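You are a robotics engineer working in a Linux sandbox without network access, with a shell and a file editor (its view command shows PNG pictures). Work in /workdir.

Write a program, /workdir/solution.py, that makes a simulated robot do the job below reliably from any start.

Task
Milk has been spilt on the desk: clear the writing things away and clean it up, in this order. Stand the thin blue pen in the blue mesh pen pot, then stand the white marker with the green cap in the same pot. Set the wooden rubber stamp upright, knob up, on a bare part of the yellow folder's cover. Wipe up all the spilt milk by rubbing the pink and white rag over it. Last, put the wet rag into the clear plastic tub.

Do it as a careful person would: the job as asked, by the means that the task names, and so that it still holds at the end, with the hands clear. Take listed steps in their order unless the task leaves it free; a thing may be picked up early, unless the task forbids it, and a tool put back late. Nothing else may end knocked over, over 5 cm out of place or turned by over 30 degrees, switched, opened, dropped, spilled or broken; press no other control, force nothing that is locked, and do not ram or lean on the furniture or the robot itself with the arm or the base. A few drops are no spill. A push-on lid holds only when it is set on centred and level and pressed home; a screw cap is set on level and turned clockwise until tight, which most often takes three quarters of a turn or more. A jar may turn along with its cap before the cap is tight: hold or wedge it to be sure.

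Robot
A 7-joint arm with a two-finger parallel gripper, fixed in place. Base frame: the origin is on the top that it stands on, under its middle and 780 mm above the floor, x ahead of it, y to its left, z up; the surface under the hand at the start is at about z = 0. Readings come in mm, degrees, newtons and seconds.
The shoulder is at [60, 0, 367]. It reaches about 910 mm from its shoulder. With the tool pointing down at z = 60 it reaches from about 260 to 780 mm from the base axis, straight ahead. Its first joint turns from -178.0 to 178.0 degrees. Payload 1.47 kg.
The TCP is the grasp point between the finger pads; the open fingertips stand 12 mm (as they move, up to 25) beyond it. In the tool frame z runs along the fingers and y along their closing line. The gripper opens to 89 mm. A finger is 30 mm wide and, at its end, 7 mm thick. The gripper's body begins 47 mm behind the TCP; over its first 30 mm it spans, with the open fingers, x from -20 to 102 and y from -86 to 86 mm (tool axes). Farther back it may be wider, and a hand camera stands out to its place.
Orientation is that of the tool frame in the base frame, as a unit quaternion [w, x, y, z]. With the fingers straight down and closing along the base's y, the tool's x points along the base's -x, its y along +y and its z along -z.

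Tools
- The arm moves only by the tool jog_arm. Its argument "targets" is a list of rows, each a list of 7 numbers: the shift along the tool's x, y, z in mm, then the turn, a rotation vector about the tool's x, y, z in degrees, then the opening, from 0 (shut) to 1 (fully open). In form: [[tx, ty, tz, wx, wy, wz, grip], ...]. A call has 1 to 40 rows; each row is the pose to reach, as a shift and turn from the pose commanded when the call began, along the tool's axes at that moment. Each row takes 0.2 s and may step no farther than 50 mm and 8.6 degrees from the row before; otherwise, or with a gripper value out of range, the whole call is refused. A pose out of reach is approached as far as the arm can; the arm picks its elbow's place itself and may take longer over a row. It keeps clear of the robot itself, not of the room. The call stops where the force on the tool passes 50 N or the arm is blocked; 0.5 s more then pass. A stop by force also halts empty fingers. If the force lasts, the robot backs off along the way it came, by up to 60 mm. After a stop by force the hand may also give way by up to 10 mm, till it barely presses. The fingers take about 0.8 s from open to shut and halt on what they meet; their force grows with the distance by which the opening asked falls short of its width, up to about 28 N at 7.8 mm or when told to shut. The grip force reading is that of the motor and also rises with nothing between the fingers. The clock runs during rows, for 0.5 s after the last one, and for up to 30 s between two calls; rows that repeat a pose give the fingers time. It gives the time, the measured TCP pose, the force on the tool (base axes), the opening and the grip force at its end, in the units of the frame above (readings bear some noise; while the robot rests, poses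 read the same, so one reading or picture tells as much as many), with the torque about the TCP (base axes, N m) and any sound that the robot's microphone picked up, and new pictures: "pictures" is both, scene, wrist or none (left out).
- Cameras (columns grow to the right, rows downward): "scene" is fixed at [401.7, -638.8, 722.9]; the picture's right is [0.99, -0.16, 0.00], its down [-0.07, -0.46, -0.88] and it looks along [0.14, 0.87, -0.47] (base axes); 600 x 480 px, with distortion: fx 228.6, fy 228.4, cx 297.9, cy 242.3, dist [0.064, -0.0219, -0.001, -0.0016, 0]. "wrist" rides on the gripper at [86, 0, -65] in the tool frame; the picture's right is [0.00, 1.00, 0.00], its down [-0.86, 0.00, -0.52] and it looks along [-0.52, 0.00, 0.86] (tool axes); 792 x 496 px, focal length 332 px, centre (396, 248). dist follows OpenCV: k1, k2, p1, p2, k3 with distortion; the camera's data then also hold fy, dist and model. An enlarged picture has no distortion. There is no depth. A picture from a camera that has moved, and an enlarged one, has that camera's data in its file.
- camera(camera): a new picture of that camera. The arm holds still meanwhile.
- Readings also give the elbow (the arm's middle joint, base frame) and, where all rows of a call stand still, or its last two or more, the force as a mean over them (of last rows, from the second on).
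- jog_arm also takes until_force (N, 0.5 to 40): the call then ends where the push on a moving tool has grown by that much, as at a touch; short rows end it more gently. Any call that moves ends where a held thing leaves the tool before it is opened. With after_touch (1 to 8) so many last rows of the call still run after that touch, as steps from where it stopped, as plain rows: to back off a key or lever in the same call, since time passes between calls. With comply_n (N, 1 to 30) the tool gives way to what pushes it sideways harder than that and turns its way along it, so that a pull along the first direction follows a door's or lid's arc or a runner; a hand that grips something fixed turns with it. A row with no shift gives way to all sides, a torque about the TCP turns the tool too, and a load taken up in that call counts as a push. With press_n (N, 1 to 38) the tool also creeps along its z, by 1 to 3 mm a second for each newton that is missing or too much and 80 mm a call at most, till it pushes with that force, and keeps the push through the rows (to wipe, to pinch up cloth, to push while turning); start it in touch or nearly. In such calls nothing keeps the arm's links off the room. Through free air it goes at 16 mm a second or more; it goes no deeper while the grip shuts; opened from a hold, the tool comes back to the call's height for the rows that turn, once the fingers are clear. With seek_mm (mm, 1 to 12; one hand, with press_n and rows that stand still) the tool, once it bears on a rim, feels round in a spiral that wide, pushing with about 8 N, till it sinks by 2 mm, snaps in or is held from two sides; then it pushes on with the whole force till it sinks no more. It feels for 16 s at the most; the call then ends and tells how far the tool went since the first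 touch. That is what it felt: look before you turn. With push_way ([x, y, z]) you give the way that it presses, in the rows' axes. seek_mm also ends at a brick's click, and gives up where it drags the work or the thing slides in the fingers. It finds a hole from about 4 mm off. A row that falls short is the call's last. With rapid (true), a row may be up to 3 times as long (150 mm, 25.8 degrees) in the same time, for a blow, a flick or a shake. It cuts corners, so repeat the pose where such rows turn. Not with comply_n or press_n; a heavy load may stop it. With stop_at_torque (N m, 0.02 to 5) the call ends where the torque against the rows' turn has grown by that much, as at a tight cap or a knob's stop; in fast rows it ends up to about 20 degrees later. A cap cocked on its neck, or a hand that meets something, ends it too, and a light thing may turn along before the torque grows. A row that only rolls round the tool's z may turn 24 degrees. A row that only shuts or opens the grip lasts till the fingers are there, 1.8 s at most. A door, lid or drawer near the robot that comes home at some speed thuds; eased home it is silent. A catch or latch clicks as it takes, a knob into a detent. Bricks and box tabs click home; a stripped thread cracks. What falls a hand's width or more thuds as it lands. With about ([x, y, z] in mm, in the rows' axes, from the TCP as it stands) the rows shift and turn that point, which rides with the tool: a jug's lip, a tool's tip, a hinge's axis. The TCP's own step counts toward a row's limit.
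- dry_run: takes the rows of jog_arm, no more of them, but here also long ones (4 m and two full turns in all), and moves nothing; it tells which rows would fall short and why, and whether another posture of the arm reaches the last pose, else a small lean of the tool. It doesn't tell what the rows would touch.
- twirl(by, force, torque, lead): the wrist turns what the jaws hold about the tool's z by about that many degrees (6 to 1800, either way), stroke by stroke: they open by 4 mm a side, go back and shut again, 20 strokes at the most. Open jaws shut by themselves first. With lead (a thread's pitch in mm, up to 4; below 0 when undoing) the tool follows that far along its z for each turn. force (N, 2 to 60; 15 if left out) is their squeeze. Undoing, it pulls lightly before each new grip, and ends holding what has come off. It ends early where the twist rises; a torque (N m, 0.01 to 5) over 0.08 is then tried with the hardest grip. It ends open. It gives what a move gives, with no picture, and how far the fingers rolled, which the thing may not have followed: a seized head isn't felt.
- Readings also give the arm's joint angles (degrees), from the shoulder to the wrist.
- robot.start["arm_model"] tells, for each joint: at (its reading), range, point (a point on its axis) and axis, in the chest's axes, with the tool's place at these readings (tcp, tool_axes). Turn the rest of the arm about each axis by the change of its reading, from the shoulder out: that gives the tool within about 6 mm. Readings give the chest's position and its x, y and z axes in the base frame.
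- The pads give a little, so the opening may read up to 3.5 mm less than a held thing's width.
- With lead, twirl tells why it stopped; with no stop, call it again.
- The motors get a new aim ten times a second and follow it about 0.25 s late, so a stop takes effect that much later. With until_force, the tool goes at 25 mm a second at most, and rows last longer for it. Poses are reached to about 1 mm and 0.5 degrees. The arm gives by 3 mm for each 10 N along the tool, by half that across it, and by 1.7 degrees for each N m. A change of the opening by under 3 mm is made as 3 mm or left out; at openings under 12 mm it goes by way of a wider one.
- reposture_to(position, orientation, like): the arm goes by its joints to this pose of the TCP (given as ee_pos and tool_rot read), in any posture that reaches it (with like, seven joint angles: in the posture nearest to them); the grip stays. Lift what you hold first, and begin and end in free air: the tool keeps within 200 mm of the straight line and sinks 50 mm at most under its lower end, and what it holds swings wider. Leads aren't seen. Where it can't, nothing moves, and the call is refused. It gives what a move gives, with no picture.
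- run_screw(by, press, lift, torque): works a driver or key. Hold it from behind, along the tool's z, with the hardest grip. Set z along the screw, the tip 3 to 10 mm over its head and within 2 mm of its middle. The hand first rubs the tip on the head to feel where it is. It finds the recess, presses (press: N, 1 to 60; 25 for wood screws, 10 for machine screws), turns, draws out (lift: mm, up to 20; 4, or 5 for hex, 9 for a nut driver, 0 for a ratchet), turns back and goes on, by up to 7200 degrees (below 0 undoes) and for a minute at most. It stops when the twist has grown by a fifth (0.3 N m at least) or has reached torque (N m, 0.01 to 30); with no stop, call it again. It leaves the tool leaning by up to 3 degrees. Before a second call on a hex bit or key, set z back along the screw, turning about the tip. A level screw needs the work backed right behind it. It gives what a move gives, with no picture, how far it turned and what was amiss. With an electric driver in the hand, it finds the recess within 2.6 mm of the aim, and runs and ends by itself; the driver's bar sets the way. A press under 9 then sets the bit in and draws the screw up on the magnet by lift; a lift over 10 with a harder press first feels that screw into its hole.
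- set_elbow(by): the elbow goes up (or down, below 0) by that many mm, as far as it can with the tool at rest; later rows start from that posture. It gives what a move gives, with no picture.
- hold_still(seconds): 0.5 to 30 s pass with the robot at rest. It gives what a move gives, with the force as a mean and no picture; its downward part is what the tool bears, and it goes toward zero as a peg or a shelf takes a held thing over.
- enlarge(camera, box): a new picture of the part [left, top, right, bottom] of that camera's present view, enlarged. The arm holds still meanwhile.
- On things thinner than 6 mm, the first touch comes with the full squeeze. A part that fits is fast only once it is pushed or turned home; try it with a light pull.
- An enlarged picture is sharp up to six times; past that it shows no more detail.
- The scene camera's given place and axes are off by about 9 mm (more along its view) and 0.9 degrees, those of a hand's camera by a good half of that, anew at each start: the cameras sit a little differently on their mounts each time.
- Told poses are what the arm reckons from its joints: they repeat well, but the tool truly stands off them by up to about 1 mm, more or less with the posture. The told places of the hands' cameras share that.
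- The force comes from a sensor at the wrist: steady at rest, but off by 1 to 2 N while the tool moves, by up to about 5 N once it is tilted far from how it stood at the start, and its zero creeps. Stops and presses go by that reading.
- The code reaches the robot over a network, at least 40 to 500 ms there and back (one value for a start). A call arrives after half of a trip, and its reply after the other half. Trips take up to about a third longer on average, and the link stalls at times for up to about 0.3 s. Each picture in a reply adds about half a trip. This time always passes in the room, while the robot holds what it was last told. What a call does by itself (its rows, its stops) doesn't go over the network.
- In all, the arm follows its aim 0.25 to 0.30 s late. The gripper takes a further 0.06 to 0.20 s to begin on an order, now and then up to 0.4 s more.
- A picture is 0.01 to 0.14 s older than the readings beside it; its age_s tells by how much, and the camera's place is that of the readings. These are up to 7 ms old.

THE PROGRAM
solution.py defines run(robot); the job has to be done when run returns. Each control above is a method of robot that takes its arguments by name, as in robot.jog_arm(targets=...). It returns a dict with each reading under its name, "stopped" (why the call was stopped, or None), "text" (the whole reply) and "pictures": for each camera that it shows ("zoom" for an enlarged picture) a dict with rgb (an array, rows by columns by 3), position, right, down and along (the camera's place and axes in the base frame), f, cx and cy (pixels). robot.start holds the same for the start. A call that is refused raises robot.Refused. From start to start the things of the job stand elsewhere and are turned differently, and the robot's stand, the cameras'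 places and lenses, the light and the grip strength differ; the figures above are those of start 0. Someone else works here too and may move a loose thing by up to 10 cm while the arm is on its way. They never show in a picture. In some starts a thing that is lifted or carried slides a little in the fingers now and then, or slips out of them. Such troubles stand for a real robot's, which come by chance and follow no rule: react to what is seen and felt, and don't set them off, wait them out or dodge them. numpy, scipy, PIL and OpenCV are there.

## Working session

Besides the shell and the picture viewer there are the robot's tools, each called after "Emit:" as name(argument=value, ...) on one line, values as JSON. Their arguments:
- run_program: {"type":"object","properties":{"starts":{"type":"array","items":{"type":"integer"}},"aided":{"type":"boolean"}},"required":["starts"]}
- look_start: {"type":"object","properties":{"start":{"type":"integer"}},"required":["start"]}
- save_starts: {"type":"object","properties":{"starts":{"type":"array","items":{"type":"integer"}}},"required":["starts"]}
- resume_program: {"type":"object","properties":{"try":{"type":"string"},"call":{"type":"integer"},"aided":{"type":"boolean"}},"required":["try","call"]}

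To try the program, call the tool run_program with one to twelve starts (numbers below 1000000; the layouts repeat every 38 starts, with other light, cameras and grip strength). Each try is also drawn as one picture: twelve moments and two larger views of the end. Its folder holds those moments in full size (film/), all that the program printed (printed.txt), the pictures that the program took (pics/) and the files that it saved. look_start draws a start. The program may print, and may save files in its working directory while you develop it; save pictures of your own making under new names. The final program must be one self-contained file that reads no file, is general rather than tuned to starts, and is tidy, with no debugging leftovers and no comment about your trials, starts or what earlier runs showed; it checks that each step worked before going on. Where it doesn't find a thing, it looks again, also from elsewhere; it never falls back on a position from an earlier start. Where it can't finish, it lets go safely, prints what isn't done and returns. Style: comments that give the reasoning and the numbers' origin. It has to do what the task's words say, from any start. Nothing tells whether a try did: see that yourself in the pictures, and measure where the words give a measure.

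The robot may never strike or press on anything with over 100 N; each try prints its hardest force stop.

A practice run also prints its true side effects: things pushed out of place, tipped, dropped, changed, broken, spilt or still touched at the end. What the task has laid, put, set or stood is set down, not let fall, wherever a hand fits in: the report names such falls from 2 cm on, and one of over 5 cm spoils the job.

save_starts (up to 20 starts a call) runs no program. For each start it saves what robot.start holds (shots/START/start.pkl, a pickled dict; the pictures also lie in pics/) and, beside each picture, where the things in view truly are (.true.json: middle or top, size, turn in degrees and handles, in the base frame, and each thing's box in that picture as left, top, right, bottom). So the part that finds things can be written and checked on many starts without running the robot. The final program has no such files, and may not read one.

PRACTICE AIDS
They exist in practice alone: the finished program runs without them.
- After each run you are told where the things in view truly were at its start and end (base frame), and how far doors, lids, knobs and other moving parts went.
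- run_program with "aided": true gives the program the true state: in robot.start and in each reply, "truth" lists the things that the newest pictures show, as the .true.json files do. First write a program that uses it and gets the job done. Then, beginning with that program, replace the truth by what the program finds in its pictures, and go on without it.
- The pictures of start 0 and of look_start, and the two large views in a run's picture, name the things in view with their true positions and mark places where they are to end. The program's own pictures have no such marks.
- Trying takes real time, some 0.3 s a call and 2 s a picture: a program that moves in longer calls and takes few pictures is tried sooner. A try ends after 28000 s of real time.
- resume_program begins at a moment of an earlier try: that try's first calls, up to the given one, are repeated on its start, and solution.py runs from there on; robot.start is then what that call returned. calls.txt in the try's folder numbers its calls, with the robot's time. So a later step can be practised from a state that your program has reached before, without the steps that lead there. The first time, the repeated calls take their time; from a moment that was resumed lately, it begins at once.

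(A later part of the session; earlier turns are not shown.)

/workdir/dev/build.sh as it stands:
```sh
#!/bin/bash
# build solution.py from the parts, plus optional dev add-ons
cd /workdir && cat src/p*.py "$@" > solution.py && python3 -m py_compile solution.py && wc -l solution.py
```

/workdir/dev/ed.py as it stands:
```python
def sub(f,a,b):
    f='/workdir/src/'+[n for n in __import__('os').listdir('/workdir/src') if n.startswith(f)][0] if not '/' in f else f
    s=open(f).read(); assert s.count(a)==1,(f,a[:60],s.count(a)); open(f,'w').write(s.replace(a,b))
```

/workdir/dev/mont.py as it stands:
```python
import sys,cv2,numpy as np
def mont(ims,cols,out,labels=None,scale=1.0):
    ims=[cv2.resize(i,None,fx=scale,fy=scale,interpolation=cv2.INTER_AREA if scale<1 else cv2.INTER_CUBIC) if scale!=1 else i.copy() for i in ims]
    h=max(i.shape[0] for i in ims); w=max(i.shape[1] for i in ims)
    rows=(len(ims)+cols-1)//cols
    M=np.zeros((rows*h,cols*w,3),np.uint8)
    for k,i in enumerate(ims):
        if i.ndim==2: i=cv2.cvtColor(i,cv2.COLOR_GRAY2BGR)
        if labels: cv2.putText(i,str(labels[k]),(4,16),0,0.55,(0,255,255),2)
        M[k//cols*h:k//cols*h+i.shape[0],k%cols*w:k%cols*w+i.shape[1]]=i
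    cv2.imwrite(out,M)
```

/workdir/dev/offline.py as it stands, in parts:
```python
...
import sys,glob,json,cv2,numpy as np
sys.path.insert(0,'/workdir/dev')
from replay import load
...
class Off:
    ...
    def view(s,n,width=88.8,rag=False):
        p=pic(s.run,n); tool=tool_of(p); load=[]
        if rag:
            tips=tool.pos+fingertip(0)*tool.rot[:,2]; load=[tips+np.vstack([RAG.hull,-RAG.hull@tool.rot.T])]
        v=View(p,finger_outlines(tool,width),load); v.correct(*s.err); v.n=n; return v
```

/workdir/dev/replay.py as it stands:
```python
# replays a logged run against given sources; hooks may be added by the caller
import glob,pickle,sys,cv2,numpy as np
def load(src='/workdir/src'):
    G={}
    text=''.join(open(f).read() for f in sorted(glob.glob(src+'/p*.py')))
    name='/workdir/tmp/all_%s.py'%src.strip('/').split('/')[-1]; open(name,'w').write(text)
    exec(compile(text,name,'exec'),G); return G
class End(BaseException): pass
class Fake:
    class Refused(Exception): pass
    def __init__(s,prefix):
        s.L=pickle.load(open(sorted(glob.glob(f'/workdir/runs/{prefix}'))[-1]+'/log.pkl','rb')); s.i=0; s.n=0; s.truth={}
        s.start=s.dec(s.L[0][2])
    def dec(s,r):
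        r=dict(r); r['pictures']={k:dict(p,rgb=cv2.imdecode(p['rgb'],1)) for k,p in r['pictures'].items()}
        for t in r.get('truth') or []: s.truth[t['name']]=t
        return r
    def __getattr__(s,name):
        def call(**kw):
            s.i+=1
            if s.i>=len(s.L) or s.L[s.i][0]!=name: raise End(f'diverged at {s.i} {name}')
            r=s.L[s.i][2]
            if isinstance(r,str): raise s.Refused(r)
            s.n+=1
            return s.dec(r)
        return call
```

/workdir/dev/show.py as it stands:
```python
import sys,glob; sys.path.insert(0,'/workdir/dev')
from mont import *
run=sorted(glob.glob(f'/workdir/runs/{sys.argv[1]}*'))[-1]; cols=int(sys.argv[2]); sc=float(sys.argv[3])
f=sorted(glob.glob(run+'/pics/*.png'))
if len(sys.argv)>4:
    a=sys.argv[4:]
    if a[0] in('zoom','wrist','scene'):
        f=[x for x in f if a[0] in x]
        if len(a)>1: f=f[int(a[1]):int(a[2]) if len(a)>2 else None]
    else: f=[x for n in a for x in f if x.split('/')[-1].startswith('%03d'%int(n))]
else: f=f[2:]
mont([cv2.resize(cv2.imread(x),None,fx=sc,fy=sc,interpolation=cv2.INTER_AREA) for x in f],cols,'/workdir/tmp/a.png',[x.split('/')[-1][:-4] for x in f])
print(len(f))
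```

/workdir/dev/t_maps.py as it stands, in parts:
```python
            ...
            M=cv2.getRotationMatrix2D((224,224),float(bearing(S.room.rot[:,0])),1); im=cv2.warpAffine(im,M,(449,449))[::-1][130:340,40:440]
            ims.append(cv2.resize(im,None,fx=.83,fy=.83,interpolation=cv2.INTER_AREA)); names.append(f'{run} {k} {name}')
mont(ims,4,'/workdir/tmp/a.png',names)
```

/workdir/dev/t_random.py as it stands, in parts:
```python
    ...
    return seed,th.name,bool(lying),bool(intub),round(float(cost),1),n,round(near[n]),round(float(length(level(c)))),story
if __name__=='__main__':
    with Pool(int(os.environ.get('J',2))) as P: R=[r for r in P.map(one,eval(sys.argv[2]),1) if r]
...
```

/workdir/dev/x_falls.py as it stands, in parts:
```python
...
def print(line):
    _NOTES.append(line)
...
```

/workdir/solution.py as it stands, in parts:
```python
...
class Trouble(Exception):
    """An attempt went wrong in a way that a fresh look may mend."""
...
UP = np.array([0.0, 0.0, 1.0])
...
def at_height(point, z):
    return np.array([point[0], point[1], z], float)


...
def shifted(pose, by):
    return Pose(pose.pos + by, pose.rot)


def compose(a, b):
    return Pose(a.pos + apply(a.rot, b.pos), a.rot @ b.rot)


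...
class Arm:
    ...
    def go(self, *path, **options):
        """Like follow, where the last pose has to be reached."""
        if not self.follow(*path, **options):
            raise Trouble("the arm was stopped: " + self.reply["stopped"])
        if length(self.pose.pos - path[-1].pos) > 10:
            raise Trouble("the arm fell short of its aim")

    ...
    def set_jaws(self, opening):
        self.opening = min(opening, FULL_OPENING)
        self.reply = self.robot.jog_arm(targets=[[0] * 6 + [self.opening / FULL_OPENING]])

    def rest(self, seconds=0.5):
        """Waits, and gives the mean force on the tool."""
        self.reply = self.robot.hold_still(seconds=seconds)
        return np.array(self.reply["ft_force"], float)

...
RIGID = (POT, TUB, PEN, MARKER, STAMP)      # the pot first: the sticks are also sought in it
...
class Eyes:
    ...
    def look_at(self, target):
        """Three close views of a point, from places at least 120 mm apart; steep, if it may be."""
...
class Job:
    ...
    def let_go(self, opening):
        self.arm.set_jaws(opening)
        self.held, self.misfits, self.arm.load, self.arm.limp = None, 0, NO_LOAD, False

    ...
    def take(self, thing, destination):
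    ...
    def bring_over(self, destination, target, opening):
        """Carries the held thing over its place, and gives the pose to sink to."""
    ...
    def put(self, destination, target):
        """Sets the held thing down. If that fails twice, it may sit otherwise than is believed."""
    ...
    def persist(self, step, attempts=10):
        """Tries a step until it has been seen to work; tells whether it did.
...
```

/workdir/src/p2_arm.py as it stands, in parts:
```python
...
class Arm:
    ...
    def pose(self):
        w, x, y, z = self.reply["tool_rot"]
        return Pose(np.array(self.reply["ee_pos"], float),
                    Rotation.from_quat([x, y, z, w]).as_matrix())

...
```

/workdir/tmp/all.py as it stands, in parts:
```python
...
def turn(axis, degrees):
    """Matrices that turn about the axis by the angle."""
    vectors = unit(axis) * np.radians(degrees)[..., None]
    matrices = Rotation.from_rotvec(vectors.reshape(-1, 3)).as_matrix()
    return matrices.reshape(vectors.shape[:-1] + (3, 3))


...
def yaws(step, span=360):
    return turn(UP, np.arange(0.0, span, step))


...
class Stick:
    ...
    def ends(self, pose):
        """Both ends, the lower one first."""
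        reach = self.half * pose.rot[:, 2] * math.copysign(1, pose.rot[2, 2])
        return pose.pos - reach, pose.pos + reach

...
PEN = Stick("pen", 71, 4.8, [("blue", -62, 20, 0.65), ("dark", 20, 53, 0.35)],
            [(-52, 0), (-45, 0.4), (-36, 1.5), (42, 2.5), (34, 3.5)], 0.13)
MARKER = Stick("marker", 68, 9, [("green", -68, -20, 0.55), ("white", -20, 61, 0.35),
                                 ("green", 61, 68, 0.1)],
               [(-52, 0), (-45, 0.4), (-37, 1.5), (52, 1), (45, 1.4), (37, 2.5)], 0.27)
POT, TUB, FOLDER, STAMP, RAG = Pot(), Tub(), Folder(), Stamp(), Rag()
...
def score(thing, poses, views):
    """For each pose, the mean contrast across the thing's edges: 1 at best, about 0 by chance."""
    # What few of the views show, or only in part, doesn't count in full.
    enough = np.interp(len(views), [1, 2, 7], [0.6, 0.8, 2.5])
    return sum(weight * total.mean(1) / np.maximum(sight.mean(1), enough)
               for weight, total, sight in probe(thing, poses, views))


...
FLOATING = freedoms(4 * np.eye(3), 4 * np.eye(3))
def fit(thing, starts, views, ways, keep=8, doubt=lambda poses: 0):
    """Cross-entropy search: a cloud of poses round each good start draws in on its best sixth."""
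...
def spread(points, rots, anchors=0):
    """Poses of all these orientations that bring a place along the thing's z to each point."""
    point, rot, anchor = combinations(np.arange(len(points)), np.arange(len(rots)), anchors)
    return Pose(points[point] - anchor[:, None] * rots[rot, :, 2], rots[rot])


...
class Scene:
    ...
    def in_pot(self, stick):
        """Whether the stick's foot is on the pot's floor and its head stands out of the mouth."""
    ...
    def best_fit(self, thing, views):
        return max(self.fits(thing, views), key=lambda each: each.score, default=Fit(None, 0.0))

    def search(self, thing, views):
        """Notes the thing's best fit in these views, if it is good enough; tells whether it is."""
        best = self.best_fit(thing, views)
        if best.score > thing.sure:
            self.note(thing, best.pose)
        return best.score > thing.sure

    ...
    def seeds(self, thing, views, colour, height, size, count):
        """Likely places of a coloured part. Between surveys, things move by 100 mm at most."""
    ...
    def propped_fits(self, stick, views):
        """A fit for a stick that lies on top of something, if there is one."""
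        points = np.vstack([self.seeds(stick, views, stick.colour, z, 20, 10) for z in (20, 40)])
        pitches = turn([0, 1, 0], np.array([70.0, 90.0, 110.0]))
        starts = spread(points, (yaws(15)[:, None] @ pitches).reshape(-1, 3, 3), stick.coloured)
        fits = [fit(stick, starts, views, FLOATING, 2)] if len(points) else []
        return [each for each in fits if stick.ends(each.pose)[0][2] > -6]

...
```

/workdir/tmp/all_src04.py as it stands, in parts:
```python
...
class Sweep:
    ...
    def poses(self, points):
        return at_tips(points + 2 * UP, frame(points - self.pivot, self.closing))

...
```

```bash
cd /workdir && cat > dev/t_fallen.py <<'EOF'
# all surveys of some runs: what the finder makes of pen and marker
import sys,glob,time
sys.path.insert(0,'/workdir/dev')
from offline import *
def surveys(run):
    fs=sorted(glob.glob(f'/workdir/runs/{run}/pics/*.png'))
    seq=[(int(f.split('/')[-1].split('_')[0]),f.split('_')[-1][0]) for f in fs]
    s=''.join(k for _,k in seq); out=[]; i=0
    while True:
        i=s.find('wwzwwzwwz',i)
        if i<0: break
        while s[i+3:i+12]=='wwzwwzwwz': i+=3
        out.append([n for n,k in seq[i:i+9] if k=='w']); i+=9
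    return out,[n for n,k in seq if k=='w' and n>0 and n<out[0][0]]
if __name__=='__main__':
  for run in sys.argv[1:]:
    run=run.rstrip('/').split('/')[-1]
    sv,pre=surveys(run)
    o=Off(run,pre+sv[0]); S=o.scene
    for k,nums in enumerate(sv[1:],1):
        views=[o.view(n) for n in nums]; S.survey=views
        S.search(POT,views); S.search(TUB,views); line=f'{run} {k}'
        for t in (PEN,MARKER):
            S.poses.pop(t,None); t0=time.time()
            b=S.best_fit(t,views); S.poses[t]=b.pose
            line+=f' | {t.name} {b.score:.2f} {b.pose.pos.round().astype(int).tolist()} up {b.pose.rot[2,2]:.2f} {"POT" if S.in_pot(t) else ""} {time.time()-t0:.1f}s'
        print(line,flush=True)
EOF
nproc; (for r in runs/049_*; do echo $r; done | SRC=/workdir/bak/src13 xargs -P4 -n1 python dev/t_fallen.py > tmp/fallen_old.txt 2>&1); sort -k1,1 -k2,2n tmp/fallen_old.txt | cut -c10-
```

```text
2
494 1 | pen 0.88 [764, -84, 5] up 0.00  0.5s | marker 0.84 [677, 70, 9] up 0.00  0.6s
494 2 | pen 0.88 [465, -35, 5] up 0.00  0.5s | marker 0.86 [677, 70, 9] up 0.00  0.6s
494 3 | pen 0.93 [291, 61, 5] up 0.00  0.5s | marker 0.84 [677, 70, 9] up 0.00  0.8s
494 4 | pen 0.56 [556, -67, 70] up -0.95 POT 1.7s | marker 0.87 [599, 131, 9] up 0.00  0.7s
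494 5 | pen 0.54 [555, -68, 74] up 1.00 POT 1.4s | marker 0.68 [551, -33, 9] up 0.00  1.4s
495 1 | pen 0.76 [770, -10, 5] up 0.00  0.5s | marker 0.86 [575, 8, 9] up 0.00  0.5s
495 2 | pen 0.89 [522, 21, 5] up 0.00  0.5s | marker 0.84 [572, 9, 9] up 0.00  0.6s
495 3 | pen 0.91 [550, 30, 5] up 0.00  0.7s | marker 0.85 [572, 9, 9] up 0.00  0.7s
495 4 | pen 0.74 [392, 54, 5] up 0.00  0.5s | marker 0.86 [572, 9, 9] up 0.00  0.7s
495 5 | pen 0.57 [394, -57, 67] up 0.90 POT 1.8s | marker 0.84 [573, 9, 9] up 0.00  0.9s
495 6 | pen 0.57 [394, -57, 67] up 0.90 POT 1.5s | marker 0.85 [561, 41, 9] up 0.00  0.3s
495 7 | pen 0.57 [394, -57, 67] up 0.90 POT 1.7s | marker 0.85 [561, 41, 9] up 0.00  0.7s
495 8 | pen 0.57 [394, -57, 67] up 0.90 POT 1.8s | marker 0.58 [396, 87, 9] up 0.00  2.1s
500 1 | pen 0.92 [543, 13, 5] up 0.00  0.5s | marker 0.85 [589, 120, 9] up 0.00  0.7s
500 2 | pen 0.92 [612, -14, 5] up 0.00  0.5s | marker 0.85 [589, 120, 9] up 0.00  0.6s
500 3 | pen 0.34 [476, -78, 74] up 1.00 POT 1.6s | marker 0.85 [589, 120, 9] up 0.00  0.8s
500 4 | pen 0.35 [475, -69, 73] up 0.98 POT 1.8s | marker 0.82 [589, 120, 9] up 0.00  0.5s
500 5 | pen 0.30 [471, -65, 71] up 0.96 POT 1.5s | marker 0.86 [589, 121, 9] up 0.00  0.9s
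500 6 | pen 0.31 [444, -66, 68] up 0.92 POT 2.1s | marker 0.83 [588, 120, 9] up 0.00  0.8s
500 7 | pen 0.34 [423, -55, 71] up 0.96 POT 1.4s | marker 0.81 [588, 120, 9] up 0.00  0.6s
501 1 | pen 0.91 [452, -456, 5] up 0.00  0.6s | marker 0.91 [546, -421, 9] up 0.00  0.7s
501 2 | pen 0.52 [250, -379, 68] up -0.92 POT 1.7s | marker 0.90 [546, -421, 9] up 0.00  0.3s
501 3 | pen 0.50 [248, -374, 67] up -0.91 POT 1.7s | marker 0.88 [583, -393, 9] up 0.00  0.6s
505 1 | pen 0.75 [657, -116, 5] up 0.00  0.6s | marker 0.73 [627, 48, 9] up 0.00  0.8s
505 2 | pen 0.84 [501, -26, 5] up 0.00  0.3s | marker 0.74 [627, 48, 9] up 0.00  0.3s
505 3 | pen 0.84 [594, -11, 5] up 0.00  0.5s | marker 0.74 [627, 48, 9] up 0.00  0.6s
505 4 | pen 0.61 [527, -115, 74] up -1.00 POT 1.6s | marker 0.74 [637, 38, 9] up 0.00  0.7s
505 5 | pen 0.63 [527, -115, 74] up -1.00 POT 1.4s | marker 0.67 [640, 34, 9] up 0.00  1.6s
505 6 | pen 0.62 [527, -120, 72] up 0.97 POT 1.3s | marker 0.79 [539, 47, 9] up 0.00  0.6s
505 7 | pen 0.62 [527, -120, 72] up 0.97 POT 1.4s | marker 0.79 [545, 54, 9] up 0.00  0.6s
510 1 | pen 0.76 [698, 16, 5] up 0.00  0.5s | marker 0.82 [624, 135, 9] up 0.00  0.7s
510 2 | pen 0.93 [592, 5, 5] up 0.00  0.6s | marker 0.82 [625, 135, 9] up 0.00  0.6s
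510 3 | pen 0.93 [593, 9, 5] up 0.00  0.5s | marker 0.82 [624, 135, 9] up 0.00  0.8s
510 4 | pen 0.81 [545, 104, 5] up 0.00  0.6s | marker 0.81 [625, 135, 9] up 0.00  0.8s
510 5 | pen 0.62 [488, -94, 74] up -1.00 POT 1.7s | marker 0.48 [472, 69, 15] up -0.03  1.8s
510 6 | pen 0.64 [488, -94, 74] up -1.00 POT 1.7s | marker 0.51 [463, 16, 44] up 0.53  1.3s
510 7 | pen 0.61 [488, -94, 74] up -1.00 POT 0.9s | marker 0.36 [465, -91, 71] up 1.00 POT 1.2s
510 8 | pen 0.58 [489, -92, 74] up -1.00 POT 0.9s | marker 0.37 [478, -86, 71] up 0.99 POT 1.2s
510 9 | pen 0.63 [488, -94, 74] up -1.00 POT 0.9s | marker 0.77 [620, -17, 9] up 0.00  0.4s
512 1 | pen 0.63 [488, 0, 43] up -0.52  1.2s | marker 0.88 [591, 85, 9] up 0.00  0.7s
512 2 | pen 0.81 [500, 51, 5] up 0.00  0.4s | marker 0.87 [591, 85, 9] up 0.00  0.5s
512 3 | pen 0.77 [508, 70, 5] up 0.00  0.6s | marker 0.88 [591, 85, 9] up 0.00  0.7s
512 4 | pen 0.73 [506, 67, 5] up 0.00  0.6s | marker 0.88 [591, 86, 9] up 0.00  0.8s
512 5 | pen 0.54 [491, -82, 69] up -0.93 POT 1.3s | marker 0.53 [513, 31, 48] up 0.56  1.3s
512 6 | pen 0.58 [483, -86, 65] up -0.88 POT 1.4s | marker 0.56 [513, 37, 48] up 0.55  0.9s
518 1 | pen 0.92 [589, -7, 5] up 0.00  0.5s | marker 0.88 [697, 38, 9] up 0.00  0.7s
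518 2 | pen 0.91 [604, -2, 5] up 0.00  0.5s | marker 0.89 [697, 38, 9] up 0.00  0.7s
518 3 | pen 0.82 [535, -78, 63] up 0.84 POT 1.6s | marker 0.88 [697, 38, 9] up 0.00  0.4s
518 4 | pen 0.83 [535, -80, 63] up 0.84 POT 1.4s | marker 0.79 [563, -8, 9] up 0.00  0.7s
518 5 | pen 0.82 [535, -80, 63] up 0.84 POT 1.5s | marker 0.39 [552, -91, 71] up 1.00 POT 1.0s
518 6 | pen 0.91 [535, -82, 63] up 0.84 POT 0.9s | marker 0.39 [552, -85, 70] up 0.99 POT 0.9s
518 7 | pen 0.80 [535, -80, 63] up 0.84 POT 0.9s | marker 0.38 [550, -91, 69] up 0.98 POT 0.9s
518 8 | pen 0.81 [535, -80, 63] up 0.84 POT 0.9s | marker 0.36 [539, -105, 70] up 0.99 POT 1.0s
```

```bash
cd /workdir && python - <<'EOF'
import sys
sys.path.insert(0,'/workdir/dev')
from ed import sub
sub('p5','''        """A fit for a stick that lies on top of something, if there is one."""
        points = np.vstack([self.seeds(stick, views, stick.colour, z, 20, 10) for z in (20, 40)])
        pitches = turn([0, 1, 0], np.array([70.0, 90.0, 110.0]))
        starts = spread(points, (yaws(15)[:, None] @ pitches).reshape(-1, 3, 3), stick.coloured)
        fits = [fit(stick, starts, views, FLOATING, 2)] if len(points) else []
        return [each for each in fits if stick.ends(each.pose)[0][2] > -6]
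''','''        """Fits for a stick that lies on top of something, leans on it, or stands on its end."""
        fits = []
        for heights, pitches in (((20, 40), [70.0, 90.0, 110.0]), ((25, 70), [50.0, 130.0]),
                                 ((25, 110), [0.0, 25.0, 155.0, 180.0])):
            points = np.vstack([self.seeds(stick, views, stick.colour, z, 20, 10) for z in heights])
            rots = yaws(15)[:, None] @ turn([0, 1, 0], np.array(pitches))
            if len(points):
                fits.append(fit(stick, spread(points, rots.reshape(-1, 3, 3), stick.coloured),
                                views, FLOATING, 2))
        return [each for each in fits if -6 < stick.ends(each.pose)[0][2] < 60]
''')
EOF
(for r in runs/049_*; do echo $r; done | xargs -P2 -n1 python dev/t_fallen.py > tmp/fallen_new.txt 2>&1); sort -k1,1 -k2,2n tmp/fallen_new.txt | cut -c10- | sed 's/ [0-9.]*s//g' > tmp/n; sort -k1,1 -k2,2n tmp/fallen_old.txt | cut -c10- | sed 's/ [0-9.]*s//g' > tmp/o; diff tmp/o tmp/n; grep -o "POT [0-9.]*s" tmp/fallen_new.txt | sort | uniq -c | tail -3
```

```text
35c35
< 510 5 | pen 0.62 [488, -94, 74] up -1.00 POT | marker 0.48 [472, 69, 15] up -0.03 
---
> 510 5 | pen 0.62 [488, -94, 74] up -1.00 POT | marker 0.48 [472, 69, 16] up -0.03 
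      1 POT 1.6s
      1 POT 1.7s
      2 POT 2.1s
```

```bash
cd /workdir && cat > tmp/d518.py <<'EOF'
import sys
sys.path.insert(0,'/workdir/dev')
from t_fallen import *
run='049_start518'
sv,pre=surveys(run); print(sv)
o=Off(run,pre+sv[0]); S=o.scene
for nums in sv[5:]:
    views=[o.view(n) for n in nums]; S.survey=views
    for p in (0,180):
        st=spread(np.array([[520,21,68.]]),turn([0,1,0],np.array([float(p)])))
        f=fit(MARKER,st,views,FLOATING,1); print(p,f.score.round(2),f.pose.pos.round(),f.pose.rot[:,2].round(2))
    for z in (25,110): print(z,S.seeds(MARKER,views,'green',z,20,10).round()[:4].tolist())
    print([(round(f.score,2),f.pose.pos.round().tolist()) for f in S.propped_fits(MARKER,views)])
EOF
python tmp/d518.py; python dev/show.py 049_start518 3 0.55 230 232 235 237 240 242
```

```text
[[8, 10, 14, 16, 20, 22], [54, 57, 60, 63, 66, 69], [95, 97, 101, 103, 106, 109], [140, 142, 145, 147, 151, 153], [188, 190, 193, 195, 198, 201], [230, 232, 235, 237, 240, 242], [260, 262, 265, 267, 270, 272], [289, 293, 296, 298, 301, 303], [320, 322, 326, 328, 331, 333]]
0 0.22 [519.  19.  66.] [0. 0. 1.]
180 0.26 [520.  20.  92.] [-0.03 -0.02 -1.  ]
25 [[487.0, 71.0, 25.0], [527.0, 61.0, 25.0], [514.0, -19.0, 25.0], [459.0, -21.0, 25.0]]
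110 [[517.0, 26.0, 110.0], [542.0, -14.0, 110.0]]
[(np.float64(0.13), [515.0, 26.0, 64.0]), (np.float64(0.15), [505.0, 41.0, 58.0]), (np.float64(0.22), [519.0, 19.0, 66.0])]
0 0.13 [520.  19.  66.] [ 0.01 -0.    1.  ]
180 0.2 [520.  18. 102.] [-0.04  0.03 -1.  ]
25 [[497.0, 49.0, 25.0], [524.0, -36.0, 25.0]]
110 [[514.0, 24.0, 110.0]]
[(np.float64(0.11), [520.0, 18.0, 55.0]), (np.float64(0.12), [526.0, 8.0, 94.0])]
0 0.28 [520.  20.  67.] [ 0.   -0.02  1.  ]
180 0.35 [519.  19. 100.] [-0.01 -0.04 -1.  ]
25 [[527.0, -4.0, 25.0], [522.0, 11.0, 25.0], [502.0, 89.0, 25.0], [474.0, -6.0, 25.0]]
110 [[519.0, 16.0, 110.0], [529.0, -24.0, 110.0], [502.0, -19.0, 110.0]]
[(np.float64(0.15), [510.0, 59.0, 34.0]), (np.float64(0.34), [519.0, 19.0, 85.0])]
0 0.27 [519.  20.  66.] [ 0.01 -0.01  1.  ]
180 0.3 [519.  19.  85.] [-0.01 -0.01 -1.  ]
25 [[522.0, 16.0, 25.0], [492.0, -9.0, 25.0], [509.0, 74.0, 25.0], [464.0, 81.0, 25.0]]
110 [[512.0, 16.0, 110.0], [554.0, -19.0, 110.0]]
[(np.float64(0.15), [490.0, 51.0, 29.0]), (np.float64(0.15), [518.0, 24.0, 97.0]), (np.float64(0.27), [518.0, 20.0, 66.0])]
6
```

View /workdir/tmp/a.png

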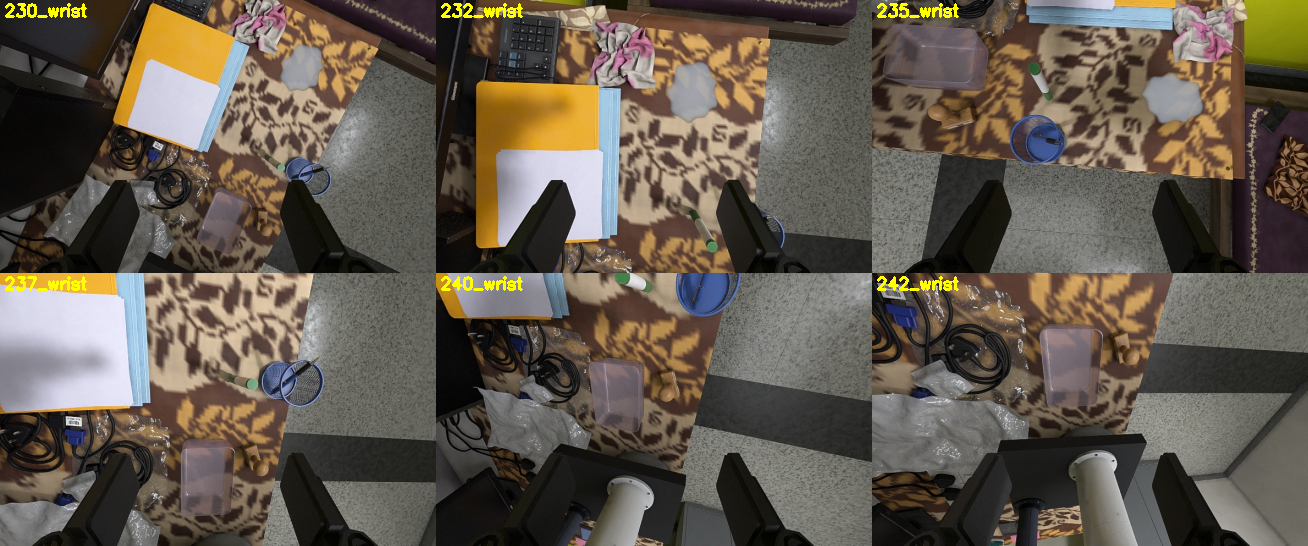

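```bash
cd /workdir && python - <<'EOF'
import sys
sys.path.insert(0,'/workdir/dev')
from ed import sub
sub('p5','''        """Fits for a stick that lies on top of something, leans on it, or stands on its end."""
        fits = []
        for heights, pitches in (((20, 40), [70.0, 90.0, 110.0]), ((25, 70), [50.0, 130.0]),
                                 ((25, 110), [0.0, 25.0, 155.0, 180.0])):
            points = np.vstack([self.seeds(stick, views, stick.colour, z, 20, 10) for z in heights])
            rots = yaws(15)[:, None] @ turn([0, 1, 0], np.array(pitches))
            if len(points):
                fits.append(fit(stick, spread(points, rots.reshape(-1, 3, 3), stick.coloured),
                                views, FLOATING, 2))
        return [each for each in fits if -6 < stick.ends(each.pose)[0][2] < 60]
''','''        """A fit for a stick that lies on top of something, if there is one."""
        points = np.vstack([self.seeds(stick, views, stick.colour, z, 20, 10) for z in (20, 40)])
        pitches = turn([0, 1, 0], np.array([70.0, 90.0, 110.0]))
        starts = spread(points, (yaws(15)[:, None] @ pitches).reshape(-1, 3, 3), stick.coloured)
        fits = [fit(stick, starts, views, FLOATING, 2)] if len(points) else []
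        return [each for each in fits if stick.ends(each.pose)[0][2] > -6]
''')
sub('p8','''        self.missed = {}        # where''','''        self.aloft = None       # what has been taken up and not set down since
        self.missed = {}        # where''')
sub('p8','''        gripped = arm.pose
''','''        gripped, self.aloft = arm.pose, thing
''')
sub('p8','''            scene.poses[self.held] = compose(arm.pose, self.grip)
        self.let_go(opening)
''','''            scene.poses[self.held], self.aloft = compose(arm.pose, self.grip), None
        self.let_go(opening)
''')
sub('p8','''    def place(self, thing, destination, target, arrived):
        """Takes a thing to its place, unless it is there already, and looks whether it stays."""
        scene = self.scene
        if self.held is None:
            if arrived(thing):
                return
            self.take(thing, destination)
        self.put(destination, target)
        views = self.eyes.look_at(at_height(scene.poses[thing].pos, 60))
        seen = [each for each in RIGID
                if each in (target, thing) and views and scene.search(each, views)]
        if thing not in seen or not arrived(thing):
            raise Trouble(f"the {thing.name} isn't seen where it belongs")
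''','''    def confirm(self, thing, target, arrived):
        """Looks from close by whether a thing is in its place, and notes just how it stands."""
        views = self.eyes.look_at(at_height(self.scene.poses[thing].pos, 60))
        seen = [each for each in RIGID
                if each in (target, thing) and views and self.scene.search(each, views)]
        if thing not in seen or not arrived(thing):
            raise Trouble(f"the {thing.name} isn't seen where it belongs")

    def place(self, thing, destination, target, arrived):
        """Takes a thing to its place, unless it is there already, and looks whether it stays.

        If it has merely fallen into its place, one try is made to take it up and set it down.
        """
        if self.held is None:
            if arrived(thing):
                if thing is not self.aloft:
                    return
                self.aloft = None
                self.confirm(thing, target, arrived)
            self.take(thing, destination)
        self.put(destination, target)
        self.confirm(thing, target, arrived)
''')
EOF
cat > dev/x_inpot.py <<'EOF'


# ---- development add-on: opens the fingers over the pot, once for each stick ----
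import traceback
_DONE = set()
_put = Job.put
def _dropping(self, destination, target):
    if self.held in _DONE:
        return _put(self, destination, target)
    pose = self.bring_over(destination, target, 2 * self.held.radius + 20)
    _DONE.add(self.held)
    self.arm.go(shifted(pose, 80 * UP), speed=50)
    self.arm.set_jaws(45); self.arm.rest(2.0)
    raise Trouble('STAGED')
Job.put = _dropping
def run(robot):
    job = Job(robot)
    try:
        for step in (job.stand_pen, job.stand_marker):
            print('ok' if job.persist(step, 7) else 'FAILED', step.__name__)
    except Exception:
        print(traceback.format_exc()[-500:])
EOF
dev/build.sh dev/x_inpot.py
```

```text
2508 solution.py
```

Emit:
run_program(starts=[520,521,523,526,529,534])

```text
start 520: the program ran to its end; ended at 484 s after 259 calls; force stops 0; side effects: none; picture: runs/050_start520/film.png
truly, at the start (base frame, mm): pen middle [646.0, -43.0, 5.0], turned -105.0 degrees; pen pot middle [500.0, -88.0, 49.0], turned 136.0 degrees; marker pen middle [557.0, 101.0, 9.0], turned -90.0 degrees; rubber stamp middle [220.0, -38.0, 39.0], turned -39.0 degrees; yellow folder middle [553.0, 370.0, 25.0], turned 6.0 degrees; pink rag middle [817.0, 219.0, 8.0], its own corners [[751.0, 137.0, 1.0], [873.0, 185.0, 1.0], [892.0, 296.0, 5.0], [740.0, 297.0, 1.0]], 46% lying open; clear tub middle [450.0, 70.0, 30.0], turned 0.0 degrees
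truly, at the end (base frame, mm): pen middle [491.0, -89.0, 62.0], turned 62.0 degrees; pen pot middle [500.0, -88.0, 49.0], turned 136.0 degrees; marker pen middle [507.0, -103.0, 72.0], turned -163.0 degrees; rubber stamp middle [220.0, -38.0, 39.0], turned -39.0 degrees; yellow folder middle [553.0, 370.0, 25.0], turned 6.0 degrees; pink rag middle [817.0, 219.0, 8.0], its own corners [[751.0, 137.0, 1.0], [873.0, 185.0, 1.0], [892.0, 296.0, 5.0], [740.0, 297.0, 1.0]], 46% lying open; clear tub middle [450.0, 70.0, 30.0], turned 0.0 degrees
truly, parts that move: computer power button slides from 0 (shut) to 2 (open) mm: -0 at the start, -0 to -0 on the way, -0 at the end; lower blue folder cover turns from 0 (shut) to 178 (open) degrees: -0 at the start, -0 to -0 on the way, -0 at the end; upper blue folder cover turns from 0 (shut) to 178 (open) degrees: -0 at the start, -0 to -0 on the way, -0 at the end; yellow folder cover turns from 0 (shut) to 178 (open) degrees: -0 at the start, -0 to -0 on the way, -0 at the end; down key slides from 0 (shut) to 3 (open) mm: -0 at the start, -0 to -0 on the way, -0 at the end; right key slides from 0 (shut) to 3 (open) mm: -0 at the start, -0 to -0 on the way, -0 at the end; number pad zero key slides from 0 (shut) to 3 (open) mm: -0 at the start, -0 to -0 on the way, -0 at the end; number pad dot key slides from 0 (shut) to 3 (open) mm: -0 at the start, -0 to -0 on the way, -0 at the end
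Trying again: the pen isn't in the fingers
Trying again: STAGED
Trying again: the marker is no longer where it was
ok stand_pen
Trying again: STAGED
ok stand_marker

start 521: the program ran to its end; ended at 497 s after 342 calls; force stops 0; side effects: none; picture: runs/050_start521/film.png
truly, at the start (base frame, mm): pen middle [747.0, -76.0, 5.0], turned 146.0 degrees; pen pot middle [605.0, -65.0, 49.0], turned 0.0 degrees; marker pen middle [713.0, 102.0, 9.0], turned 77.0 degrees; rubber stamp middle [345.0, -20.0, 39.0], turned -10.0 degrees; yellow folder middle [603.0, 370.0, 25.0], turned 6.0 degrees; pink rag middle [867.0, 219.0, 8.0], its own corners [[801.0, 137.0, 1.0], [923.0, 185.0, 1.0], [942.0, 296.0, 5.0], [790.0, 297.0, 1.0]], 46% lying open; clear tub middle [500.0, 70.0, 30.0], turned 0.0 degrees
truly, at the end (base frame, mm): pen middle [606.0, -58.0, 63.0], turned -127.0 degrees; pen pot middle [605.0, -65.0, 49.0], turned 0.0 degrees; marker pen middle [618.0, -66.0, 67.0], turned 60.0 degrees; rubber stamp middle [345.0, -20.0, 39.0], turned -10.0 degrees; yellow folder middle [603.0, 370.0, 25.0], turned 6.0 degrees; pink rag middle [867.0, 219.0, 8.0], its own corners [[801.0, 137.0, 1.0], [923.0, 185.0, 1.0], [942.0, 296.0, 5.0], [790.0, 297.0, 1.0]], 46% lying open; clear tub middle [500.0, 70.0, 30.0], turned 0.0 degrees; video lead middle [496.0, 307.0, 4.0]; bottom paper sheet middle [537.0, 338.0, 25.0], its own corners [[446.0, 226.0, 14.0], [642.0, 239.0, 15.0], [628.0, 450.0, 36.0], [432.0, 436.0, 35.0]], 100% lying open; lower blue folder cover middle [612.0, 324.0, 16.0], turned to -0.0 degrees (shut 0.0, open 178.0); top paper sheet middle [535.0, 339.0, 26.0], its own corners [[449.0, 224.0, 14.0], [644.0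, 244.0, 16.0], [622.0, 454.0, 37.0], [427.0, 433.0, 35.0]], 100% lying open; lower blue folder middle [613.0, 323.0, 14.0], turned 4.0 degrees; middle paper sheet middle [535.0, 340.0, 26.0], its own corners [[452.0, 222.0, 14.0], [646.0, 248.0, 17.0], [617.0, 458.0, 37.0], [423.0, 431.0, 35.0]], 100% lying open; upper blue folder cover middle [605.0, 339.0, 21.0], turned to -0.0 degrees (shut 0.0, open 178.0); upper blue folder middle [606.0, 338.0, 19.0], turned 4.0 degrees; crumpled plastic bag middle [312.0, 246.0, 4.0], its own corners [[209.0, 159.0, 7.0], [398.0, 169.0, 0.0], [416.0, 330.0, 1.0], [216.0, 328.0, 0.0]], 80% lying open
truly, parts that move: computer power button slides from 0 (shut) to 2 (open) mm: -0 at the start, -0 to -0 on the way, -0 at the end; lower blue folder cover turns from 0 (shut) to 178 (open) degrees: -0 at the start, -0 to -0 on the way, -0 at the end; upper blue folder cover turns from 0 (shut) to 178 (open) degrees: -0 at the start, -0 to -0 on the way, -0 at the end; yellow folder cover turns from 0 (shut) to 178 (open) degrees: -0 at the start, -0 to -0 on the way, -0 at the end; left key slides from 0 (shut) to 3 (open) mm: -0 at the start, -0 to -0 on the way, -0 at the end; down key slides from 0 (shut) to 3 (open) mm: -0 at the start, -0 to -0 on the way, -0 at the end; right key slides from 0 (shut) to 3 (open) mm: -0 at the start, -0 to -0 on the way, -0 at the end
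Trying again: STAGED
Trying again: the pen is nowhere to be seen
Trying again: the pen is nowhere to be seen
Trying again: the pen is nowhere to be seen
Trying again: the pen is nowhere to be seen
Trying again: the pen is nowhere to be seen
Trying again: the pen is nowhere to be seen
FAILED stand_pen
Trying again: STAGED
Trying again: the fingers met something over the marker
ok stand_marker

start 523: the program ran to its end; ended at 365 s after 240 calls; force stops 0; side effects: none; picture: runs/050_start523/film.png
truly, at the start (base frame, mm): pen middle [715.0, -95.0, 5.0], turned 0.0 degrees; pen pot middle [605.0, -65.0, 49.0], turned 0.0 degrees; marker pen middle [706.0, 46.0, 9.0], turned 100.0 degrees; rubber stamp middle [397.0, 77.0, 39.0], turned 169.0 degrees; yellow folder middle [603.0, 370.0, 25.0], turned 6.0 degrees; pink rag middle [867.0, 219.0, 8.0], its own corners [[801.0, 137.0, 1.0], [923.0, 185.0, 1.0], [942.0, 296.0, 5.0], [790.0, 297.0, 1.0]], 46% lying open; clear tub middle [268.0, 13.0, 30.0], turned -93.0 degrees; near lead plug middle [317.0, 259.0, 20.0], turned 125.0 degrees; near power lead middle [296.0, 236.0, 6.0]; crumpled plastic bag middle [312.0, 246.0, 4.0], its own corners [[209.0, 159.0, 7.0], [398.0, 169.0, 0.0], [416.0, 330.0, 1.0], [216.0, 328.0, 0.0]], 80% lying open; near video lead plug middle [369.0, 337.0, 8.0], turned -98.0 degrees; near lead connector middle [282.0, 304.0, 9.0], turned -84.0 degrees; video lead middle [496.0, 307.0, 4.0]; small bubble wrap scrap middle [255.0, 315.0, 18.0], its own corners [[240.0, 261.0, 10.0], [308.0, 296.0, 29.0], [269.0, 368.0, 7.0], [202.0, 331.0, 3.0]], 95% lying open; top paper sheet middle [535.0, 339.0, 26.0], its own corners [[449.0, 224.0, 14.0], [644.0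, 244.0, 16.0], [622.0, 454.0, 37.0], [427.0, 433.0, 35.0]], 100% lying open; middle paper sheet middle [535.0, 340.0, 26.0], its own corners [[452.0, 222.0, 14.0], [646.0, 248.0, 17.0], [617.0, 458.0, 37.0], [423.0, 431.0, 35.0]], 100% lying open
truly, at the end (base frame, mm): pen middle [577.0, -67.0, 72.0], turned -158.0 degrees; pen pot middle [601.0, -68.0, 49.0], turned -9.0 degrees; marker pen middle [588.0, -81.0, 71.0], turned -171.0 degrees; rubber stamp middle [397.0, 77.0, 39.0], turned 169.0 degrees; yellow folder middle [603.0, 370.0, 25.0], turned 6.0 degrees; pink rag middle [867.0, 219.0, 8.0], its own corners [[801.0, 137.0, 1.0], [923.0, 185.0, 1.0], [942.0, 296.0, 5.0], [790.0, 297.0, 1.0]], 46% lying open; clear tub middle [268.0, 13.0, 30.0], turned -93.0 degrees
truly, parts that move: computer power button slides from 0 (shut) to 2 (open) mm: -0 at the start, -0 to -0 on the way, -0 at the end; lower blue folder cover turns from 0 (shut) to 178 (open) degrees: -0 at the start, -0 to -0 on the way, -0 at the end; upper blue folder cover turns from 0 (shut) to 178 (open) degrees: -0 at the start, -0 to -0 on the way, -0 at the end; yellow folder cover turns from 0 (shut) to 178 (open) degrees: -0 at the start, -0 to -0 on the way, -0 at the end
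Trying again: STAGED
ok stand_pen
Trying again: STAGED
ok stand_marker

start 526: the program ran to its end; ended at 406 s after 215 calls; force stops 0; side effects: none; picture: runs/050_start526/film.png
truly, at the start (base frame, mm): pen middle [720.0, -67.0, 5.0], turned 145.0 degrees; pen pot middle [553.0, 7.0, 49.0], turned 159.0 degrees; marker pen middle [555.0, 95.0, 9.0], turned 0.0 degrees; rubber stamp middle [292.0, -84.0, 39.0], turned 85.0 degrees; yellow folder middle [503.0, 370.0, 25.0], turned 6.0 degrees; pink rag middle [767.0, 219.0, 8.0], its own corners [[701.0, 137.0, 1.0], [823.0, 185.0, 1.0], [842.0, 296.0, 5.0], [690.0, 297.0, 1.0]], 46% lying open; clear tub middle [355.0, 42.0, 30.0], turned -71.0 degrees
truly, at the end (base frame, mm): pen middle [558.0, 4.0, 62.0], turned 136.0 degrees; pen pot middle [553.0, 7.0, 49.0], turned 159.0 degrees; marker pen middle [537.0, 12.0, 68.0], turned 89.0 degrees; rubber stamp middle [292.0, -84.0, 39.0], turned 85.0 degrees; yellow folder middle [503.0, 370.0, 25.0], turned 6.0 degrees; pink rag middle [767.0, 219.0, 8.0], its own corners [[701.0, 137.0, 1.0], [823.0, 185.0, 1.0], [842.0, 296.0, 5.0], [690.0, 297.0, 1.0]], 46% lying open; clear tub middle [355.0, 42.0, 30.0], turned -71.0 degrees; lower blue folder cover middle [512.0, 324.0, 16.0], turned to -0.0 degrees (shut 0.0, open 178.0); lower blue folder middle [513.0, 323.0, 14.0], turned 4.0 degrees; video lead middle [396.0, 307.0, 4.0]; upper blue folder cover middle [505.0, 339.0, 21.0], turned to -0.0 degrees (shut 0.0, open 178.0); bottom paper sheet middle [437.0, 338.0, 25.0], its own corners [[346.0, 226.0, 14.0], [542.0, 239.0, 15.0], [528.0, 450.0, 36.0], [332.0, 436.0, 35.0]], 100% lying open; upper blue folder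 middle [506.0, 338.0, 19.0], turned 4.0 degrees; top paper sheet middle [435.0, 339.0, 26.0], its own corners [[349.0, 224.0, 14.0], [544.0, 244.0, 16.0], [522.0, 454.0, 37.0], [327.0, 433.0, 35.0]], 100% lying open; middle paper sheet middle [435.0, 340.0, 26.0], its own corners [[352.0, 222.0, 14.0], [546.0, 248.0, 17.0], [517.0, 458.0, 37.0], [323.0, 431.0, 35.0]], 100% lying open
truly, parts that move: computer power button slides from 0 (shut) to 2 (open) mm: -0 at the start, -0 to -0 on the way, -0 at the end; lower blue folder cover turns from 0 (shut) to 178 (open) degrees: -0 at the start, -0 to -0 on the way, -0 at the end; upper blue folder cover turns from 0 (shut) to 178 (open) degrees: -0 at the start, -0 to -0 on the way, -0 at the end; left key slides from 0 (shut) to 3 (open) mm: -0 at the start, -0 to -0 on the way, -0 at the end; down key slides from 0 (shut) to 3 (open) mm: -0 at the start, -0 to -0 on the way, -0 at the end; yellow folder cover turns from 0 (shut) to 178 (open) degrees: -0 at the start, -0 to -0 on the way, -0 at the end; right key slides from 0 (shut) to 3 (open) mm: -0 at the start, -0 to -0 on the way, -0 at the end; right ctrl key slides from 0 (shut) to 3 (open) mm: -0 at the start, -0 to -0 on the way, -0 at the end
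Trying again: STAGED
Trying again: the pen isn't in the fingers
ok stand_pen
Trying again: STAGED
ok stand_marker

start 529: the program ran to its end; ended at 377 s after 264 calls; force stops 0; side effects: none; picture: runs/050_start529/film.png
truly, at the start (base frame, mm): pen middle [697.0, -78.0, 5.0], turned 130.0 degrees; pen pot middle [416.0, -83.0, 49.0], turned 53.0 degrees; marker pen middle [574.0, 94.0, 9.0], turned -44.0 degrees; rubber stamp middle [157.0, -10.0, 39.0], turned 82.0 degrees; yellow folder middle [553.0, 370.0, 25.0], turned 6.0 degrees; pink rag middle [817.0, 219.0, 8.0], its own corners [[751.0, 137.0, 1.0], [873.0, 185.0, 1.0], [892.0, 296.0, 5.0], [740.0, 297.0, 1.0]], 46% lying open; clear tub middle [450.0, 70.0, 30.0], turned 0.0 degrees; computer case middle [275.0, 544.0, 145.0], turned -5.0 degrees; document wallet middle [250.0, 750.0, 474.0], turned -3.0 degrees; document wallet middle [254.0, 750.0, 482.0], turned 0.0 degrees; document wallet middle [258.0, 750.0, 490.0], turned 3.0 degrees; far lead plug middle [325.0, 429.0, 20.0], turned 150.0 degrees; small bubble wrap scrap middle [205.0, 315.0, 18.0], its own corners [[190.0, 261.0, 10.0], [258.0, 296.0, 29.0], [219.0, 368.0, 7.0], [152.0, 331.0, 3.0]], 95% lying open; far power lead middle [304.0, 420.0, 6.0]; near video lead plug middle [319.0, 337.0, 8.0], turned -98.0 degrees; far lead connector middle [351.0, 349.0, 9.0], turned -92.0 degrees
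truly, at the end (base frame, mm): pen middle [419.0, -80.0, 63.0], turned -159.0 degrees; pen pot middle [416.0, -83.0, 49.0], turned 53.0 degrees; marker pen middle [412.0, -59.0, 72.0], turned -70.0 degrees; rubber stamp middle [157.0, -10.0, 39.0], turned 82.0 degrees; yellow folder middle [553.0, 370.0, 25.0], turned 6.0 degrees; pink rag middle [817.0, 219.0, 8.0], its own corners [[751.0, 137.0, 1.0], [873.0, 185.0, 1.0], [892.0, 296.0, 5.0], [740.0, 297.0, 1.0]], 46% lying open; clear tub middle [450.0, 70.0, 30.0], turned 0.0 degrees; near power lead middle [246.0, 236.0, 6.0]; crumpled plastic bag middle [262.0, 246.0, 4.0], its own corners [[159.0, 159.0, 7.0], [348.0, 169.0, 0.0], [366.0, 330.0, 1.0], [166.0, 328.0, 0.0]], 80% lying open; near lead plug middle [267.0, 259.0, 20.0], turned 125.0 degrees; video lead middle [446.0, 307.0, 4.0]; near video lead plug middle [319.0, 337.0, 8.0], turned -98.0 degrees; near lead connector middle [232.0, 304.0, 9.0], turned -84.0 degrees; top paper sheet middle [485.0, 339.0, 26.0], its own corners [[399.0, 224.0, 14.0], [594.0, 244.0, 16.0], [572.0, 454.0, 37.0], [377.0, 433.0, 35.0]], 100% lying open; bottom paper sheet middle [487.0, 338.0, 25.0], its own corners [[396.0, 226.0, 14.0], [592.0, 239.0, 15.0], [578.0, 450.0, 36.0], [382.0, 436.0, 35.0]], 100% lying open; small bubble wrap scrap middle [205.0, 315.0, 18.0], its own corners [[190.0, 261.0, 10.0], [258.0, 296.0, 29.0], [219.0, 368.0, 7.0], [152.0, 331.0, 3.0]], 95% lying open
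truly, parts that move: computer power button slides from 0 (shut) to 2 (open) mm: -0 at the start, -0 to -0 on the way, -0 at the end; lower blue folder cover turns from 0 (shut) to 178 (open) degrees: -0 at the start, -0 to -0 on the way, -0 at the end; upper blue folder cover turns from 0 (shut) to 178 (open) degrees: -0 at the start, -0 to -0 on the way, -0 at the end; yellow folder cover turns from 0 (shut) to 178 (open) degrees: -0 at the start, -0 to -0 on the way, -0 at the end
Trying again: STAGED
Trying again: the pen isn't in the fingers
ok stand_pen
Trying again: the arm was stopped: stopped in row 3: the held thing left the tool; the commanded pose is now the measured one
Trying again: STAGED
ok stand_marker

start 534: the program ran to its end; ended at 440 s after 290 calls; force stops 0; side effects: none; picture: runs/050_start534/film.png
truly, at the start (base frame, mm): pen middle [634.0, -106.0, 5.0], turned -22.0 degrees; pen pot middle [580.0, 38.0, 49.0], turned 176.0 degrees; marker pen middle [665.0, 96.0, 9.0], turned 85.0 degrees; rubber stamp middle [162.0, 88.0, 39.0], turned 162.0 degrees; yellow folder middle [553.0, 370.0, 25.0], turned 6.0 degrees; pink rag middle [817.0, 219.0, 8.0], its own corners [[751.0, 137.0, 1.0], [873.0, 185.0, 1.0], [892.0, 296.0, 5.0], [740.0, 297.0, 1.0]], 46% lying open; clear tub middle [316.0, 43.0, 30.0], turned 1.0 degrees
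truly, at the end (base frame, mm): pen middle [578.0, 34.0, 63.0], turned 54.0 degrees; pen pot middle [580.0, 38.0, 49.0], turned 177.0 degrees; marker pen middle [565.0, 50.0, 72.0], turned -178.0 degrees; rubber stamp middle [162.0, 88.0, 39.0], turned 162.0 degrees; yellow folder middle [553.0, 370.0, 25.0], turned 6.0 degrees; pink rag middle [817.0, 219.0, 8.0], its own corners [[751.0, 137.0, 1.0], [873.0, 185.0, 1.0], [892.0, 296.0, 5.0], [740.0, 297.0, 1.0]], 46% lying open; clear tub middle [316.0, 43.0, 30.0], turned 1.0 degrees; lower blue folder cover middle [562.0, 324.0, 16.0], turned to -0.0 degrees (shut 0.0, open 178.0); lower blue folder middle [563.0, 323.0, 14.0], turned 4.0 degrees; video lead middle [446.0, 307.0, 4.0]; bottom paper sheet middle [487.0, 338.0, 25.0], its own corners [[396.0, 226.0, 14.0], [592.0, 239.0, 15.0], [578.0, 450.0, 36.0], [382.0, 436.0, 35.0]], 100% lying open; top paper sheet middle [485.0, 339.0, 26.0], its own corners [[399.0, 224.0, 14.0], [594.0, 244.0, 16.0], [572.0, 454.0, 37.0], [377.0, 433.0, 35.0]], 100% lying open; middle paper sheet middle [485.0, 340.0, 26.0], its own corners [[402.0, 222.0, 14.0], [596.0, 248.0, 17.0], [567.0, 458.0, 37.0], [373.0, 431.0, 35.0]], 100% lying open; upper blue folder cover middle [555.0, 339.0, 21.0], turned to -0.0 degrees (shut 0.0, open 178.0); upper blue folder middle [556.0, 338.0, 19.0], turned 4.0 degrees; yellow folder cover middle [553.0, 371.0, 27.0], turned to -0.0 degrees (shut 0.0, open 178.0)
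truly, parts that move: computer power button slides from 0 (shut) to 2 (open) mm: -0 at the start, -0 to -0 on the way, -0 at the end; lower blue folder cover turns from 0 (shut) to 178 (open) degrees: -0 at the start, -0 to -0 on the way, -0 at the end; upper blue folder cover turns from 0 (shut) to 178 (open) degrees: -0 at the start, -0 to -0 on the way, -0 at the end; yellow folder cover turns from 0 (shut) to 178 (open) degrees: -0 at the start, -0 to -0 on the way, -0 at the end; left key slides from 0 (shut) to 3 (open) mm: -0 at the start, -0 to -0 on the way, -0 at the end; down key slides from 0 (shut) to 3 (open) mm: -0 at the start, -0 to -0 on the way, -0 at the end; right key slides from 0 (shut) to 3 (open) mm: -0 at the start, -0 to -0 on the way, -0 at the end; right ctrl key slides from 0 (shut) to 3 (open) mm: -0 at the start, -0 to -0 on the way, -0 at the end
Trying again: STAGED
Trying again: the pen isn't in the fingers
ok stand_pen
Trying again: the marker is no longer where it was
Trying again: the arm was stopped: stopped in row 7: the held thing left the tool; the commanded pose is now the measured one
Trying again: STAGED
ok stand_marker
```

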